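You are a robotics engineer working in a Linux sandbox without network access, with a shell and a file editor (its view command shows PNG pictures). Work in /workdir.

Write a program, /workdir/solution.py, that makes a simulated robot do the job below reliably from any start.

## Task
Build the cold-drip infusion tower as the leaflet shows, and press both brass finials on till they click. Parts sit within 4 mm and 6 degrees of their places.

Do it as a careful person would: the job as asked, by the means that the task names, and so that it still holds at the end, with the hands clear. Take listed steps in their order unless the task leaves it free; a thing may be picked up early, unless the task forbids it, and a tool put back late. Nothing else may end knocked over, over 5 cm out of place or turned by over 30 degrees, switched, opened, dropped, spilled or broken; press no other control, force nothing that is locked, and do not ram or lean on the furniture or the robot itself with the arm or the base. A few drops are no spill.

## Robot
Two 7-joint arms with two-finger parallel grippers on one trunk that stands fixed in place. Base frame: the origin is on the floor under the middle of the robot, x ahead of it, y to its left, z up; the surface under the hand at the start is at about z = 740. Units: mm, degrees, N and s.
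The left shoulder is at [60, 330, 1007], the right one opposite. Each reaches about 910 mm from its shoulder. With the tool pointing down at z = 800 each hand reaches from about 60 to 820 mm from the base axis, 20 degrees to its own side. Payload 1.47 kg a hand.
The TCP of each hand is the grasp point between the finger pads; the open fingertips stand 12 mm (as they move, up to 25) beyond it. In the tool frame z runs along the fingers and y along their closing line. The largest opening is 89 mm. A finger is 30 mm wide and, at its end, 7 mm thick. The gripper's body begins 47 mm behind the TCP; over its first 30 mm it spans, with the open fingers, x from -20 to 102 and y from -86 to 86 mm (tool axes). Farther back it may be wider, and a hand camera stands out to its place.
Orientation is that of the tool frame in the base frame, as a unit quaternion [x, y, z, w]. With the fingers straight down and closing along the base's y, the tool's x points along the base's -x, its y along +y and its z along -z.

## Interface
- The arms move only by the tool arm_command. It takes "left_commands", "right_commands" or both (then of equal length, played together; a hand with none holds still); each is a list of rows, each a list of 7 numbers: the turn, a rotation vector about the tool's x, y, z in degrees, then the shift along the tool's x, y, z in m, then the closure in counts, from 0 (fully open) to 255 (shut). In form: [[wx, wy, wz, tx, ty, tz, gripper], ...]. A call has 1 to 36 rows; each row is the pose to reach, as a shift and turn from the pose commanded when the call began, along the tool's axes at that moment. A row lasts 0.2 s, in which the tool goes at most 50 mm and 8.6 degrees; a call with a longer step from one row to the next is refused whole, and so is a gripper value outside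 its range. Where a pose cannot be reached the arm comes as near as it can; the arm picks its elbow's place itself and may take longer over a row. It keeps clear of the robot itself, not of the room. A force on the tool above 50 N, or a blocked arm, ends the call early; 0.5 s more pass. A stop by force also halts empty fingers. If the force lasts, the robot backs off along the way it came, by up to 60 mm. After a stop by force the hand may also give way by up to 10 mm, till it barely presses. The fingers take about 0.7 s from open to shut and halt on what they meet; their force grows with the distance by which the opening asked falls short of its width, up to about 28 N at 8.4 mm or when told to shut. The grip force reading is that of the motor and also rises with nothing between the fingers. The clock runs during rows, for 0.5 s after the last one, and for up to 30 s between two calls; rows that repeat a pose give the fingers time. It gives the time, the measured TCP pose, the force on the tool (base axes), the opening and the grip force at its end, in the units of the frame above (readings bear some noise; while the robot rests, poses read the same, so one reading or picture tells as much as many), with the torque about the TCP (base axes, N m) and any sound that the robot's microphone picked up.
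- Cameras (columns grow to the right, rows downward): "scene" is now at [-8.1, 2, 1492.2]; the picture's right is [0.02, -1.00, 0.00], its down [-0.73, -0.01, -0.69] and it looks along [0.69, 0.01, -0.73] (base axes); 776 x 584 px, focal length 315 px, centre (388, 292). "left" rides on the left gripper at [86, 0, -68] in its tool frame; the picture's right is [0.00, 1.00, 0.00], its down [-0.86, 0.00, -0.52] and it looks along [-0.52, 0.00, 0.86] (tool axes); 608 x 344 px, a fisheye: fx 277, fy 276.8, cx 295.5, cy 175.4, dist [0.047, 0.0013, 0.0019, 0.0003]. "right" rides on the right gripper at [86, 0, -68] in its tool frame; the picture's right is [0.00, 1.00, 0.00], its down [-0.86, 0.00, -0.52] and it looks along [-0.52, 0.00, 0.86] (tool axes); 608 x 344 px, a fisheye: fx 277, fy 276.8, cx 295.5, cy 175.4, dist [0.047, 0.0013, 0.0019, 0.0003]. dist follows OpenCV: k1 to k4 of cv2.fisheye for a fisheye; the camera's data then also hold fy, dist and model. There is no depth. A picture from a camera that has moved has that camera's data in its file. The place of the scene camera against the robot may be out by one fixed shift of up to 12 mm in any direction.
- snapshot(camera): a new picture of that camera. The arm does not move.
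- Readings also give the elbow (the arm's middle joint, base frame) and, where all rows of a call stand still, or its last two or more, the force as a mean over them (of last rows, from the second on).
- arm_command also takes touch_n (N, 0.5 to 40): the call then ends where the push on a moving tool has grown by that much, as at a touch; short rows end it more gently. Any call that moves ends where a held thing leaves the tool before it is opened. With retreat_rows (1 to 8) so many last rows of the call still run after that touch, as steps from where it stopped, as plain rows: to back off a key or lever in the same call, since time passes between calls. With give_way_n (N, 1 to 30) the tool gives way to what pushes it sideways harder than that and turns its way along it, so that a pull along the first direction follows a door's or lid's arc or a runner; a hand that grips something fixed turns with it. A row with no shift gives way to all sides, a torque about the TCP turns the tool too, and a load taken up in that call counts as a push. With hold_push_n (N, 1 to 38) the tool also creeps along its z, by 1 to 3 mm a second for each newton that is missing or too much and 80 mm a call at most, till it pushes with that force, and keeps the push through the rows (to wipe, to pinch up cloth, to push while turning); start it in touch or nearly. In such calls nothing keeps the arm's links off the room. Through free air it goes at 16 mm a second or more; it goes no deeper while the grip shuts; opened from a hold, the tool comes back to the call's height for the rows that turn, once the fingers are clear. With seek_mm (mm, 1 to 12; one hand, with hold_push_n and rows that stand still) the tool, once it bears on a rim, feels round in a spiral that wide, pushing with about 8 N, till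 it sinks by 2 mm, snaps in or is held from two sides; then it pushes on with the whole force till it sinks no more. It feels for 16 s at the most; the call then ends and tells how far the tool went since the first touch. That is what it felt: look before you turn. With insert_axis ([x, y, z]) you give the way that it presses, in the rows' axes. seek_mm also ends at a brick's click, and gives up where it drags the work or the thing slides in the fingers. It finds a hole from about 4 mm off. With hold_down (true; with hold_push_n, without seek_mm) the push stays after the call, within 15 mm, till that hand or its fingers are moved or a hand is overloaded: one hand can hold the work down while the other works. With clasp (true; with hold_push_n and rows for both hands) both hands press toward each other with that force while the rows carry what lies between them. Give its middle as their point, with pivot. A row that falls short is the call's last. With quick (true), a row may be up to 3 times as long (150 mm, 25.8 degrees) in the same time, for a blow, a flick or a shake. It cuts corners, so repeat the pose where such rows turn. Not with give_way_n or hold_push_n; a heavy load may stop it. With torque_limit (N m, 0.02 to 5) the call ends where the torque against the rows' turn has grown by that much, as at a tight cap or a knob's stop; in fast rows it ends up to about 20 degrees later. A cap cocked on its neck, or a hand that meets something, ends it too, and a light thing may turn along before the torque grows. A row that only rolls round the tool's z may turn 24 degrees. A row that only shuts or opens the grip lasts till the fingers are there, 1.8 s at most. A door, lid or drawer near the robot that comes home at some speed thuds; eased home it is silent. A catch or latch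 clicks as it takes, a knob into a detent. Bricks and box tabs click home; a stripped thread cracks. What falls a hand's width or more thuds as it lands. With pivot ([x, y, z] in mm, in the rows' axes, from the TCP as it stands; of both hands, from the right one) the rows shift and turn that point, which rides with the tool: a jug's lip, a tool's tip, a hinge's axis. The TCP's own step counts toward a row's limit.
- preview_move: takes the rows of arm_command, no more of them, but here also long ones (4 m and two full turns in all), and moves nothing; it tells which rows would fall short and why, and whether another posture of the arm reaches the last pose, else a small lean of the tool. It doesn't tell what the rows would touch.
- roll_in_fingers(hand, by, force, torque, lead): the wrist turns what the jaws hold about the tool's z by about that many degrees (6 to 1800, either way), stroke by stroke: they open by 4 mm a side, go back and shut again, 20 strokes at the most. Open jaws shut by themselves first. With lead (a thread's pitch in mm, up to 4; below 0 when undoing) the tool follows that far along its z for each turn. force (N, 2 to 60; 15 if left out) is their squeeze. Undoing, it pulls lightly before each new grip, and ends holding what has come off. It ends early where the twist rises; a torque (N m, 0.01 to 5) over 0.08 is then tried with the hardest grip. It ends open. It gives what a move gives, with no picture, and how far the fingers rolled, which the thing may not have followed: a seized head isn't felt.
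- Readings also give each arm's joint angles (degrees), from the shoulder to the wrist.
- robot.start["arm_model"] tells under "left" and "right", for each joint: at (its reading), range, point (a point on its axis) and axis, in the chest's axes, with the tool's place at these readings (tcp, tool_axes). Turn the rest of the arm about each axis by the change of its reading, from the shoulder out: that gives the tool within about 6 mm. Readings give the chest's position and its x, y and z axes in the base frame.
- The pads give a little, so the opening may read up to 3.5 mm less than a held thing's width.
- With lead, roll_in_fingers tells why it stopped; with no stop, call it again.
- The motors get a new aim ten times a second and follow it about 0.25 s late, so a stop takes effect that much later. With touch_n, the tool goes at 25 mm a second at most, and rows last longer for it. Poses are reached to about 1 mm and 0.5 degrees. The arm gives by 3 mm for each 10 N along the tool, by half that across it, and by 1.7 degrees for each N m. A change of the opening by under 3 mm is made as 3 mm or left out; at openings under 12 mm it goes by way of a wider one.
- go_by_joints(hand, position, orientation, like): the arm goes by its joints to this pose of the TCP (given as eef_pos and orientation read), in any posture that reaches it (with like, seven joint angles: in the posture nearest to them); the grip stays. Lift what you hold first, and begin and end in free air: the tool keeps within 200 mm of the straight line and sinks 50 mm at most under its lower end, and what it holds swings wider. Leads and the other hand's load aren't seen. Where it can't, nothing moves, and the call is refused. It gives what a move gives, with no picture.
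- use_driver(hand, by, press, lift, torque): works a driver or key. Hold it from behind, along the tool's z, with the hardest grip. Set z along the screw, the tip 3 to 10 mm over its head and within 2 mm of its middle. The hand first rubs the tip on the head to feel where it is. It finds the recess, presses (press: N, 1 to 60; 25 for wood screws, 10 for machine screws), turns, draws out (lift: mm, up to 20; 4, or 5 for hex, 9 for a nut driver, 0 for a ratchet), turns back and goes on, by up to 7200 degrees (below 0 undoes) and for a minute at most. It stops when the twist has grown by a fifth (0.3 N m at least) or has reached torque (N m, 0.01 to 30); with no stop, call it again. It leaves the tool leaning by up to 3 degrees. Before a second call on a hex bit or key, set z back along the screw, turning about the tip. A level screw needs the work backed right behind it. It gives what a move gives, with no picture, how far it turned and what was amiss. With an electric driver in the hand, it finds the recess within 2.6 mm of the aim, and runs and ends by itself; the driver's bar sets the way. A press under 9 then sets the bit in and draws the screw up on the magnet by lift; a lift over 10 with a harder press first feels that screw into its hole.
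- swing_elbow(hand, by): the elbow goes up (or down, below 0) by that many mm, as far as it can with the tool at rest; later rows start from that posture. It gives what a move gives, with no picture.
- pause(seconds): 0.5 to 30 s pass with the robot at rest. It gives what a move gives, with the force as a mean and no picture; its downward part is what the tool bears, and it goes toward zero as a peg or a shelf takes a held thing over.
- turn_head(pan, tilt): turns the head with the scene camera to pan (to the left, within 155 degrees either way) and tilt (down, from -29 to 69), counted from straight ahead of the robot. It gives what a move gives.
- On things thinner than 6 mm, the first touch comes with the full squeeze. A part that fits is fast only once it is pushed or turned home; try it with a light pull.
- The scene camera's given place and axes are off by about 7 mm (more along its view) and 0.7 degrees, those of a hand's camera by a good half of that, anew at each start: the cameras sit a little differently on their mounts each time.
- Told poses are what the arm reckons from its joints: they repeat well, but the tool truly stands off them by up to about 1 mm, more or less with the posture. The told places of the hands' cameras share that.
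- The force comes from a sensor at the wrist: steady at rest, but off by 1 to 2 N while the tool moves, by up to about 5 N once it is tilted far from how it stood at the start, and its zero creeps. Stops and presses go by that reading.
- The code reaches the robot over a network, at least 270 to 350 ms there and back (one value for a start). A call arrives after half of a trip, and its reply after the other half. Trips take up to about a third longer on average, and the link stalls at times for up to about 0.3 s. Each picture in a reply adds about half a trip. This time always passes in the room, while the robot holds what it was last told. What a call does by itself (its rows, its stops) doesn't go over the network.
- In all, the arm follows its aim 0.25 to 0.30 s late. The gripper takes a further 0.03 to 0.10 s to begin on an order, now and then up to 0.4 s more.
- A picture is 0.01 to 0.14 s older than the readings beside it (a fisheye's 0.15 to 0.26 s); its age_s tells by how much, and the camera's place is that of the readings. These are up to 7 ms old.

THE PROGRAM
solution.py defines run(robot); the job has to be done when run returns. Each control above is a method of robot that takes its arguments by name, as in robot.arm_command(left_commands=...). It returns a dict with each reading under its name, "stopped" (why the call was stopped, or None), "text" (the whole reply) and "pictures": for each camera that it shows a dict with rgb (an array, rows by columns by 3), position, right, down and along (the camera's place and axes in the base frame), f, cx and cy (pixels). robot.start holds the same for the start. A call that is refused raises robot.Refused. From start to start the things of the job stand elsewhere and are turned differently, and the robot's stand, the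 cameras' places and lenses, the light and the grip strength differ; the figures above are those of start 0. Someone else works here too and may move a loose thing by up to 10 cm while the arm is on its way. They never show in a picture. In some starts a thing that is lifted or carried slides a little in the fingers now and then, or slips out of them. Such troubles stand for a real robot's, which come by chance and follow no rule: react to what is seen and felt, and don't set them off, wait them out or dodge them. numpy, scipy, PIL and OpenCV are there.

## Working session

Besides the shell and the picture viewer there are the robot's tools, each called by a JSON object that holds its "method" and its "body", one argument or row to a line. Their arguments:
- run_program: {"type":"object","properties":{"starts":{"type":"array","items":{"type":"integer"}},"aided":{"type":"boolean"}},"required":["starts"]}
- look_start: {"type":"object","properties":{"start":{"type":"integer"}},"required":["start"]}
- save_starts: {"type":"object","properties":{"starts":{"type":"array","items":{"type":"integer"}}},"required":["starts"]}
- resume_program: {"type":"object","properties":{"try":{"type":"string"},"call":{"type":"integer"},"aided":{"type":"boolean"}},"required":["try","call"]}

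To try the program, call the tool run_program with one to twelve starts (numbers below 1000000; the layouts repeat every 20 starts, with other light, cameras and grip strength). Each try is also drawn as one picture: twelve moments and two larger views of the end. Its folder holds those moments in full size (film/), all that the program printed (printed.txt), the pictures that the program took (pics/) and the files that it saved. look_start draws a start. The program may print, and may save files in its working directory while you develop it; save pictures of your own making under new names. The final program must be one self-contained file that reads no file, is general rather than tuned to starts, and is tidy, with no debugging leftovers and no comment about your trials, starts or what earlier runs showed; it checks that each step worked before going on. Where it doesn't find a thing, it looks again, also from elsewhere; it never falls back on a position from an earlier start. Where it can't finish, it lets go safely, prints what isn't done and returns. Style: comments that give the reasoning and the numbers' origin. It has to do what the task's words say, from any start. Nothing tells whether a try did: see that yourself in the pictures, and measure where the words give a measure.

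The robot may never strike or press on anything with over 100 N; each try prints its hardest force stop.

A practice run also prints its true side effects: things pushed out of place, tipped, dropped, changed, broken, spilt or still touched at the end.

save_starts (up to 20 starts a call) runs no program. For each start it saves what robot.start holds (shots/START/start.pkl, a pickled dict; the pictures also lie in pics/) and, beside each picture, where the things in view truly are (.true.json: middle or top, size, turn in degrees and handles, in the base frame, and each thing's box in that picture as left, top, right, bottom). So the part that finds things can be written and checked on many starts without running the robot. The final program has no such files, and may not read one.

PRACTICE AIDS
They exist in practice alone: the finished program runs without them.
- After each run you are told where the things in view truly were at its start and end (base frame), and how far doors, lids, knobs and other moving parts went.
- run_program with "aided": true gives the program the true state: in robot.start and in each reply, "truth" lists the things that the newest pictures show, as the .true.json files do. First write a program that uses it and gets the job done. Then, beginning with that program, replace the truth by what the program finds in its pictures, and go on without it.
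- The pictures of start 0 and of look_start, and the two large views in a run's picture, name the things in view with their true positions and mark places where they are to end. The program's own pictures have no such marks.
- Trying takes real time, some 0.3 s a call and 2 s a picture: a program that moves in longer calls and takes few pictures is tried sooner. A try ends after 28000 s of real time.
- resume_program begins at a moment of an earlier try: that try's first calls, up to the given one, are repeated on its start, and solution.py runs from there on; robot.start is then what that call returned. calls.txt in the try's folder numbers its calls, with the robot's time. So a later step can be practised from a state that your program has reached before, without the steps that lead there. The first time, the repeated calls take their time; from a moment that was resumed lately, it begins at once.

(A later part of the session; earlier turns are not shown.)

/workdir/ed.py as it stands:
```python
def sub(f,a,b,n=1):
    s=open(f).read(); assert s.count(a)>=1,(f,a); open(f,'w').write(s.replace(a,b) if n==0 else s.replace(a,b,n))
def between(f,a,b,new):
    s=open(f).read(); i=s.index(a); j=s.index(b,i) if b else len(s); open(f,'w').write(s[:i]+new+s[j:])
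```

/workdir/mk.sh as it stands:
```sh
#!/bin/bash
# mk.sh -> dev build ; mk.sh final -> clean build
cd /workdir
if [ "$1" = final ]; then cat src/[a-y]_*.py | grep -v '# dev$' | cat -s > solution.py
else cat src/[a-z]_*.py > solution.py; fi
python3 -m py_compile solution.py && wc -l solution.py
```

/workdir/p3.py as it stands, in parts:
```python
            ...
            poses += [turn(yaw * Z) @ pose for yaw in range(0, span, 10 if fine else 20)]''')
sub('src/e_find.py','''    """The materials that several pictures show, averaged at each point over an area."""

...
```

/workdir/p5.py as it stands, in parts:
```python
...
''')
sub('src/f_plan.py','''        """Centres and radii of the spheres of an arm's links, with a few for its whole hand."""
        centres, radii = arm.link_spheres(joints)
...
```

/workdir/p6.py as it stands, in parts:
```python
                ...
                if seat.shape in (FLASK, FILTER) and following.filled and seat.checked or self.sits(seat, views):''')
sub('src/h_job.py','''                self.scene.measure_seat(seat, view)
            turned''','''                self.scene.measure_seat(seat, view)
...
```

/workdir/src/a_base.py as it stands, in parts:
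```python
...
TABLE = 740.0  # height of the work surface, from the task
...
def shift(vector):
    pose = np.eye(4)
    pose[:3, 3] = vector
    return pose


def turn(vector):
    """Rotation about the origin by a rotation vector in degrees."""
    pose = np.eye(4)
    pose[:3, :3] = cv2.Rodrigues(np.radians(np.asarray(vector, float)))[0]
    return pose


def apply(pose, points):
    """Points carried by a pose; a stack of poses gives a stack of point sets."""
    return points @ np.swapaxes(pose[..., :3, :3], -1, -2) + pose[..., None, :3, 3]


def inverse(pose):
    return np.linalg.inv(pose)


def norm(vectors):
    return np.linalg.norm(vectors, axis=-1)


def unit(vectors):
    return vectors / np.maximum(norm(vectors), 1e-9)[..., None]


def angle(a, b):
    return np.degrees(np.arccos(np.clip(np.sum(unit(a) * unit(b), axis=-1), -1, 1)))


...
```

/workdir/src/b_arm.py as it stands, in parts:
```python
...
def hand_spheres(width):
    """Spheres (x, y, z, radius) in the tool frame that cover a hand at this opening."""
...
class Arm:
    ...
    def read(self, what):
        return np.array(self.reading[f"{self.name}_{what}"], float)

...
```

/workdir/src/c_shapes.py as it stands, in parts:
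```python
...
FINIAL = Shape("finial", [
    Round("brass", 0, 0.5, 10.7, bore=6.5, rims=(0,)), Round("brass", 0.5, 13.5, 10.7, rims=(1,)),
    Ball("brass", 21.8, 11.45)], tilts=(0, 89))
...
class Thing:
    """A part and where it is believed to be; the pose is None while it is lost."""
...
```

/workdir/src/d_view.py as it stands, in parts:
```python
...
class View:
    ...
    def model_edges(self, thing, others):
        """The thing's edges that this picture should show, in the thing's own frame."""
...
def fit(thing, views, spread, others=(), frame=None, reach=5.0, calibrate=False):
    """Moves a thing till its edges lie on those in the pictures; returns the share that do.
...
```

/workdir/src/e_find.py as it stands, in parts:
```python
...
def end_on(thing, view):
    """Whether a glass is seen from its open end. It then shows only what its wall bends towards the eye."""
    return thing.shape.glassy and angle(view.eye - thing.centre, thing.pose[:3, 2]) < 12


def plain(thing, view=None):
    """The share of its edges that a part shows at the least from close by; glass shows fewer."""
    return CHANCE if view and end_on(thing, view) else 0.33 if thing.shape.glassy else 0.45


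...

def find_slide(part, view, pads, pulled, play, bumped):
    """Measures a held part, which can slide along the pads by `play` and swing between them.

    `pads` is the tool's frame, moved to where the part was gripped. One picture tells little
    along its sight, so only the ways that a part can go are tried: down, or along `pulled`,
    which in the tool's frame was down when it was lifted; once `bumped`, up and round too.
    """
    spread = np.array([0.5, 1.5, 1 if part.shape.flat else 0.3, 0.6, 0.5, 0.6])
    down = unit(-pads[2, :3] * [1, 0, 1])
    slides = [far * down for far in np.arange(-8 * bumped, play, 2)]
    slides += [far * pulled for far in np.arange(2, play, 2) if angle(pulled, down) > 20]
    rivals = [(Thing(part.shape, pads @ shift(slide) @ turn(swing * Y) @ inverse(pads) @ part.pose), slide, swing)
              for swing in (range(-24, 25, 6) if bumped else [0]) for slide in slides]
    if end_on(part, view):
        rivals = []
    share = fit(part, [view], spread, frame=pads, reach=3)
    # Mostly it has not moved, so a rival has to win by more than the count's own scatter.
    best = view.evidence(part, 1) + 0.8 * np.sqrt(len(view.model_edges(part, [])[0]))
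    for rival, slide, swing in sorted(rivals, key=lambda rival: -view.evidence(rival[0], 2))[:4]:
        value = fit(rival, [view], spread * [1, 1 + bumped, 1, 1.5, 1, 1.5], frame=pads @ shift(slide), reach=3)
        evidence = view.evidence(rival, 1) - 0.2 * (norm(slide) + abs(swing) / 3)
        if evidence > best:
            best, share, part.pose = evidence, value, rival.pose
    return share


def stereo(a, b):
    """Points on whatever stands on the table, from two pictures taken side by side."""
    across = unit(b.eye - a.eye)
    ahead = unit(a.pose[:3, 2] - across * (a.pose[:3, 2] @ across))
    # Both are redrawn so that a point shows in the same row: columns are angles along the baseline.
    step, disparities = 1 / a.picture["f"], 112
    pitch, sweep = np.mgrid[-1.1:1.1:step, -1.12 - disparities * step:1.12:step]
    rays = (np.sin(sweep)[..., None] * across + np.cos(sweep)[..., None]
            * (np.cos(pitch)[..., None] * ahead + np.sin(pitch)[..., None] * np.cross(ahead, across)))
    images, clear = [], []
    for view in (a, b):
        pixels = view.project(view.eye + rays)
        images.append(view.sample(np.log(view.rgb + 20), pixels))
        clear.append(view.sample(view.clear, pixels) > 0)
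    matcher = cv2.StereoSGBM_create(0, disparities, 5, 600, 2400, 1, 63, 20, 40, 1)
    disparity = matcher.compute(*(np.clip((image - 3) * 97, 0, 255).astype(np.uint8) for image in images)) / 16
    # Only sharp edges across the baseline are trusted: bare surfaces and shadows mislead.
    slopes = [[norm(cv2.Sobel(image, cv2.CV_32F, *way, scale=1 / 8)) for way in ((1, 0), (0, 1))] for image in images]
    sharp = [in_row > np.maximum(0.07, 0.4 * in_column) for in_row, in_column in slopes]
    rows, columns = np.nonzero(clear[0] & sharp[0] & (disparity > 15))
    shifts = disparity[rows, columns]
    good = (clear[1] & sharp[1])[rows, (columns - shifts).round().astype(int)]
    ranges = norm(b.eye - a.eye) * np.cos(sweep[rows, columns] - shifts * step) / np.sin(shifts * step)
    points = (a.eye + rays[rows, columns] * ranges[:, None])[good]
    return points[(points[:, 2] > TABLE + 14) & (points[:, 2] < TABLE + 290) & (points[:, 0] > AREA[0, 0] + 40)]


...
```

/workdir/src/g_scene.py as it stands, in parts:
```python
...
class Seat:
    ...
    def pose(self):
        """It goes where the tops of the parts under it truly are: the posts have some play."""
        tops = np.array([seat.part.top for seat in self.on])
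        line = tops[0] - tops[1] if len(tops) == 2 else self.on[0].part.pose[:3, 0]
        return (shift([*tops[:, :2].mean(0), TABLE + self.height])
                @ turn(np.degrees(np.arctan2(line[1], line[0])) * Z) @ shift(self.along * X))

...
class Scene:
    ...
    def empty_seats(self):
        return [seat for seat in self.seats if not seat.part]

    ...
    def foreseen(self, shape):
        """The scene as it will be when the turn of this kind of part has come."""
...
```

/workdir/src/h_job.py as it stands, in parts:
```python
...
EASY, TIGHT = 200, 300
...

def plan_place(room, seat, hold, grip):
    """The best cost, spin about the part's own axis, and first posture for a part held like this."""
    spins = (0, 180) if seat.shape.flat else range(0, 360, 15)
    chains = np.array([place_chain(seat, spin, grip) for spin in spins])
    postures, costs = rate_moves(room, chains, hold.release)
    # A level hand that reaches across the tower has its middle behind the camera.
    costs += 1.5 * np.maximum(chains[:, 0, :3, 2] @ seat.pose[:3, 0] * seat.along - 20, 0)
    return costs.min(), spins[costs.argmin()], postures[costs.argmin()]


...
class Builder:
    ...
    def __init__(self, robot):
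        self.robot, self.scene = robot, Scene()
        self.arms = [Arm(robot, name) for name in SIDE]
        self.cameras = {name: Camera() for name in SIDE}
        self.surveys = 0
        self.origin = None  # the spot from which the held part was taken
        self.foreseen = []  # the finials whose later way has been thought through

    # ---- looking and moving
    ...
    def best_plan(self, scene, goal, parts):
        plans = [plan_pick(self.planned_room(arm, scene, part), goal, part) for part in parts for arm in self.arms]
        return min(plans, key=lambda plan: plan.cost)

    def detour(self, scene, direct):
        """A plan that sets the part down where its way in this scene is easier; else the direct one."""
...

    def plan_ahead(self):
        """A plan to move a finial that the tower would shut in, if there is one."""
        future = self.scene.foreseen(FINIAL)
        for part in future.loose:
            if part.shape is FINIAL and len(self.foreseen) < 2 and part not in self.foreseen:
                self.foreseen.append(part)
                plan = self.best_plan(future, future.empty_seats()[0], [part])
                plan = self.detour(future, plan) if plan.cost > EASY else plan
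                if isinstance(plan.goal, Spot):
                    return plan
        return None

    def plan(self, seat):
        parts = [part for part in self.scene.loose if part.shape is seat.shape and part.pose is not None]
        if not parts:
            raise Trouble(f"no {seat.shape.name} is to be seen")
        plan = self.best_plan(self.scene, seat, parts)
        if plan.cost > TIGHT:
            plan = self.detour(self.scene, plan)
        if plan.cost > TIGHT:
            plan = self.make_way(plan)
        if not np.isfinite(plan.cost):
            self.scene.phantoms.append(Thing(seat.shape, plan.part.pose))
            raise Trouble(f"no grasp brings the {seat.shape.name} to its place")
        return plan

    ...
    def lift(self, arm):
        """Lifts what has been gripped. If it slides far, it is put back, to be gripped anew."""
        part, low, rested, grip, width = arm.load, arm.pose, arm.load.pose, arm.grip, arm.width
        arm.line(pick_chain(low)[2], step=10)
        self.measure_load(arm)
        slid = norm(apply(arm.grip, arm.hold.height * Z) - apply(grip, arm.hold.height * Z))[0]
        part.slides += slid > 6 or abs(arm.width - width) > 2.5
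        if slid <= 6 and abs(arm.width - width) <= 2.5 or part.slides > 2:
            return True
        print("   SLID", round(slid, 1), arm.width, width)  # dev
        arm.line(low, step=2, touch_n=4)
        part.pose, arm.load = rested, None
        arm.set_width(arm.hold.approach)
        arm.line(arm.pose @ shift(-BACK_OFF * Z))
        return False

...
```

```bash
cd /workdir && cp -r src old/src_ctx10 && cat > e10.py <<'EOF'
from ed import *
between('src/e_find.py', 'def find_slide(', 'def stereo(', '''def find_slide(part, view, pads, pulled, play, bumped):
    """Measures a held part, which can slide along the pads by `play` and swing between them.

    `pads` is the tool's frame, moved to where the part was gripped. One picture tells little
    along its sight, so the likely ways are tried first: down, or along `pulled`, which in the
    tool's frame was down when it was lifted; once `bumped`, up and round too.
    """
    spread = np.array([0.5, 1.5, 1 if part.shape.flat else 0.3, 0.6, 0.5, 0.6])
    down, local = unit(-pads[2, :3] * [1, 0, 1]), inverse(pads) @ part.pose
    share = fit(part, [view], spread, frame=pads, reach=3)
    # Mostly it has not moved, so a rival has to win by more than the count's own scatter.
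    scatter = 0.8 * np.sqrt(len(view.model_edges(part, [])[0]))
    best = view.evidence(part, 1) + scatter
    likely = [down, pulled] if angle(pulled, down) > 20 else [down]
    fan = [turn(aside * Y)[:3, :3] @ down for aside in range(-30, 31, 10)]
    for ways, loose in () if end_on(part, view) else ((likely, bumped), (fan, True)):
        rivals = [(Thing(part.shape, pads @ shift(far * way) @ turn(swing * Y) @ local), far * way, swing)
                  for way in ways for far in np.arange(-8 * bumped, play, 2)
                  for swing in (range(-24, 25, 6) if loose else [0])]
        for rival, slide, swing in sorted(rivals, key=lambda rival: -view.evidence(rival[0], 2))[:4]:
            value = fit(rival, [view], spread * [1, 1 + loose, 1, 1.5, 1, 1.5], frame=pads @ shift(slide), reach=3)
            evidence = view.evidence(rival, 1) - 0.2 * (norm(slide) + abs(swing) / 3)
            if evidence > best:
                best, share, part.pose = evidence, value, rival.pose
        # The wide search is for a part that still shows poorly; glass always does, and would mislead it.
        if share > plain(part) + 0.2 or part.shape.glassy:
            break
        best += scatter / 2
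    return share


''')
sub('src/h_job.py', '''        part.slides += slid > 6 or abs(arm.width - width) > 2.5
        if slid <= 6 and abs(arm.width - width) <= 2.5 or part.slides > 2:
            return True
''', '''        loose = slid > 6 or abs(arm.width - width) > 2.5
        part.slides += loose
        # A standing part that has also swung would miss its holder, or topple.
        swung = angle(rested[:3, 2], Z) < 45 and angle(rested[:3, 2], part.pose[:3, 2]) > 5
        if not loose or swung or part.slides > 2:
            return True
''')
sub('src/h_job.py', '''        self.foreseen = []  # the finials whose later way has been thought through
''', '''        self.early_moves = 0  # how often it was planned to move a finial before its turn
''')
between('src/h_job.py', '    def plan_ahead(', '    def plan(self, seat)', '''    def plan_ahead(self):
        """A plan to move a finial that the tower would shut in, if there is one."""
        future = self.scene.foreseen(FINIAL)
        for part in future.loose:
            if part.shape is FINIAL and part.pose is not None and self.early_moves < 6:
                plan = self.best_plan(future, future.empty_seats()[0], [part])
                plan = self.detour(future, plan) if plan.cost > EASY else plan
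                if isinstance(plan.goal, Spot):
                    self.early_moves += 1
                    return plan
        return None

''')
sub('src/f_plan.py' if 'def plan_place' in open('src/f_plan.py').read() else 'src/h_job.py', '''    return costs.min(), spins[costs.argmin()], postures[costs.argmin()]
''', '''    # A finger that met the table first would let the part fall the rest of the way.
    spheres = hand_spheres(hold.width)
    costs += 15 * np.maximum(TABLE - (apply(chains[:, 2], spheres[:, :3])[..., 2] - spheres[:, 3]).min(1), 0)
    return costs.min(), spins[costs.argmin()], postures[costs.argmin()]
''')
EOF
python3 e10.py && ./mk.sh && cat t9.py
```

```text
1955 solution.py
__name__='x'
exec(open('t19.py').read())
for n in [int(a) for a in sys.argv[1:] if a.isdigit()] or range(20):
    b,S=setup(n); t0=time.time(); out=[]; S.outline=cv2.convexHull(np.float32([t.centre[:2] for t in S.things()]))
    for seat in S.seats[1:]:
        while seat.shape is LONG_POST:
            p=b.plan_ahead()
            if not p: break
            p.part.pose=p.goal.pose; out.append(f'[{p.arm.name[0]}{p.cost:.0f}/{p.angles[1]:.0f} {time.time()-t0:.0f}s]')
        parts=[p for p in S.loose if p.shape is seat.shape]
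        if not parts: out.append('?'); p=Thing(seat.shape)
        else:
            c,a,p,an,po,_=b.best_plan(S,seat,parts); out.append(f'{a.name[0]}{c:.0f}/{an[1]}'); S.loose.remove(p)
        p.pose=seat.pose; seat.part=p
    print(n,round(time.time()-t0),' '.join(out),flush=True)
```

```bash
cd /workdir; export OMP_NUM_THREADS=1 OPENBLAS_NUM_THREADS=1; (python3 -u t9.py 0 1 2 3 4 5 6 7 8 9 > o1.txt 2>&1 &) ; python3 -u t9.py 10 11 12 13 14 15 16 17 18 19 > o2.txt 2>&1; sleep 5; grep -v SPOT o1.txt o2.txt
```

```text
o1.txt:0 27 r83/0 l37/0 l32/0 r45/0 r57/0 r76/0 l44/10 l32/0 l86/0 r115/90 l119/90 l77/20 r56/0
o1.txt: [ 484.49 -214.35  751.07]]
o1.txt:1 60 r86/0 [l109/90 27s] l38/0 l41/0 l48/0 r58/0 r74/0 l46/10 l32/0 l59/0 r104/90 l121/90 r54/10 r98/10
o1.txt:2 27 l84/0 l37/0 l31/0 r45/0 r57/0 r73/0 l37/0 l32/0 l46/0 l129/90 l145/90 r43/0 r55/0
o1.txt:3 29 l83/0 l38/0 l31/0 l50/0 r58/0 l84/0 l38/0 l32/0 l56/0 l114/90 l122/90 r146/70 l56/0
o1.txt:4 35 r82/0 l48/0 l70/20 l49/0 r75/0 l97/0 l38/0 l31/0 l66/0 l113/90 r132/90 r64/20 l58/0
o1.txt: [ 532.65 -329.39  751.07]]
o1.txt:5 42 r83/0 [r148/-85 20s] l38/0 l31/0 r43/0 r57/0 l73/0 r32/0 l31/0 r45/0 r112/90 r121/90 l42/0 r83/0
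o1.txt:6 18 l84/0 l53/10 l57/10 l55/0 r59/0 l74/0 l47/10 l37/0 l50/0 r158/85 r190/100 l74/20 r101/10
o1.txt:7 18 r85/0 l82/30 l39/10 r115/15 r98/10 r123/10 l77/30 l40/10 l144/15 r138/90 r138/90 r64/20 r135/20
o1.txt:8 27 r84/0 l36/0 l32/0 r48/0 r58/0 r76/0 l35/0 l31/0 l50/0 r118/90 l154/95 l42/0 r97/10
o1.txt:9 27 r81/0 l38/0 l32/0 r53/0 r58/0 r85/0 l37/0 l32/0 l65/0 l113/90 r118/90 r44/0 r56/0
o2.txt: [435.51 234.35 751.07]]
o2.txt: [ 475.51 -265.65  751.07]]
o2.txt:10 78 r84/0 [r117/-90 28s] [r130/-90 56s] l38/0 l31/0 l55/0 l58/0 r73/0 l36/0 l31/0 r134/-15 r113/90 l134/90 r42/0 l56/0
o2.txt:11 23 l83/0 l38/0 l61/-15 l46/0 r70/0 l74/0 l37/0 l32/0 l55/0 l118/90 l165/90 r54/10 l56/0
o2.txt: [ 367.35 -210.61  751.07]]
o2.txt: [ 382.87 -316.26  751.07]]
o2.txt:12 60 r83/0 [l111/-85 12s] [l163/-85 38s] l37/0 l31/0 r45/0 r58/0 l73/0 r32/0 l31/0 l52/0 r116/90 r172/90 r98/-30 l56/0
o2.txt: [ 567.35 -270.61  751.07]]
o2.txt:13 35 r84/0 [r74/90 15s] l58/10 l53/10 r46/0 r65/0 r90/0 l46/10 l40/10 l65/0 r104/90 r122/90 r145/70 r107/10
o2.txt:14 26 r82/0 l38/0 l32/0 l46/0 r58/0 r74/0 l37/0 l31/0 r50/0 r118/90 r129/90 l42/0 l58/0
o2.txt:15 31 l84/0 l37/0 l39/10 r45/0 r57/0 l83/0 l36/0 l39/10 r45/0 r118/90 r117/90 r101/60 r127/10
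o2.txt: [ 407.35 -230.61  751.07]]
o2.txt: [477.13 176.26 751.07]]
o2.txt:16 47 l84/0 [l116/-90 15s] [r169/-100 26s] l38/0 l31/0 l51/0 r57/0 l73/0 r35/0 l31/0 r51/0 l136/90 r109/90 r42/0 r61/0
o2.txt:17 23 r80/0 l89/30 l41/10 r114/15 r98/10 r119/10 r75/30 l40/10 r119/15 r119/90 l119/90 r73/10 r135/20
o2.txt: [ 477.13 -343.74  751.07]]
o2.txt:18 41 r84/0 [r157/105 16s] l38/0 l41/10 r46/0 r57/0 l116/10 l37/0 l51/20 l116/15 r109/90 r123/90 r41/0 r55/0
o2.txt:19 28 r82/0 l38/0 l41/0 r61/0 r58/0 l73/0 l38/0 l32/0 l66/0 r117/90 l125/90 l42/0 r56/0
```

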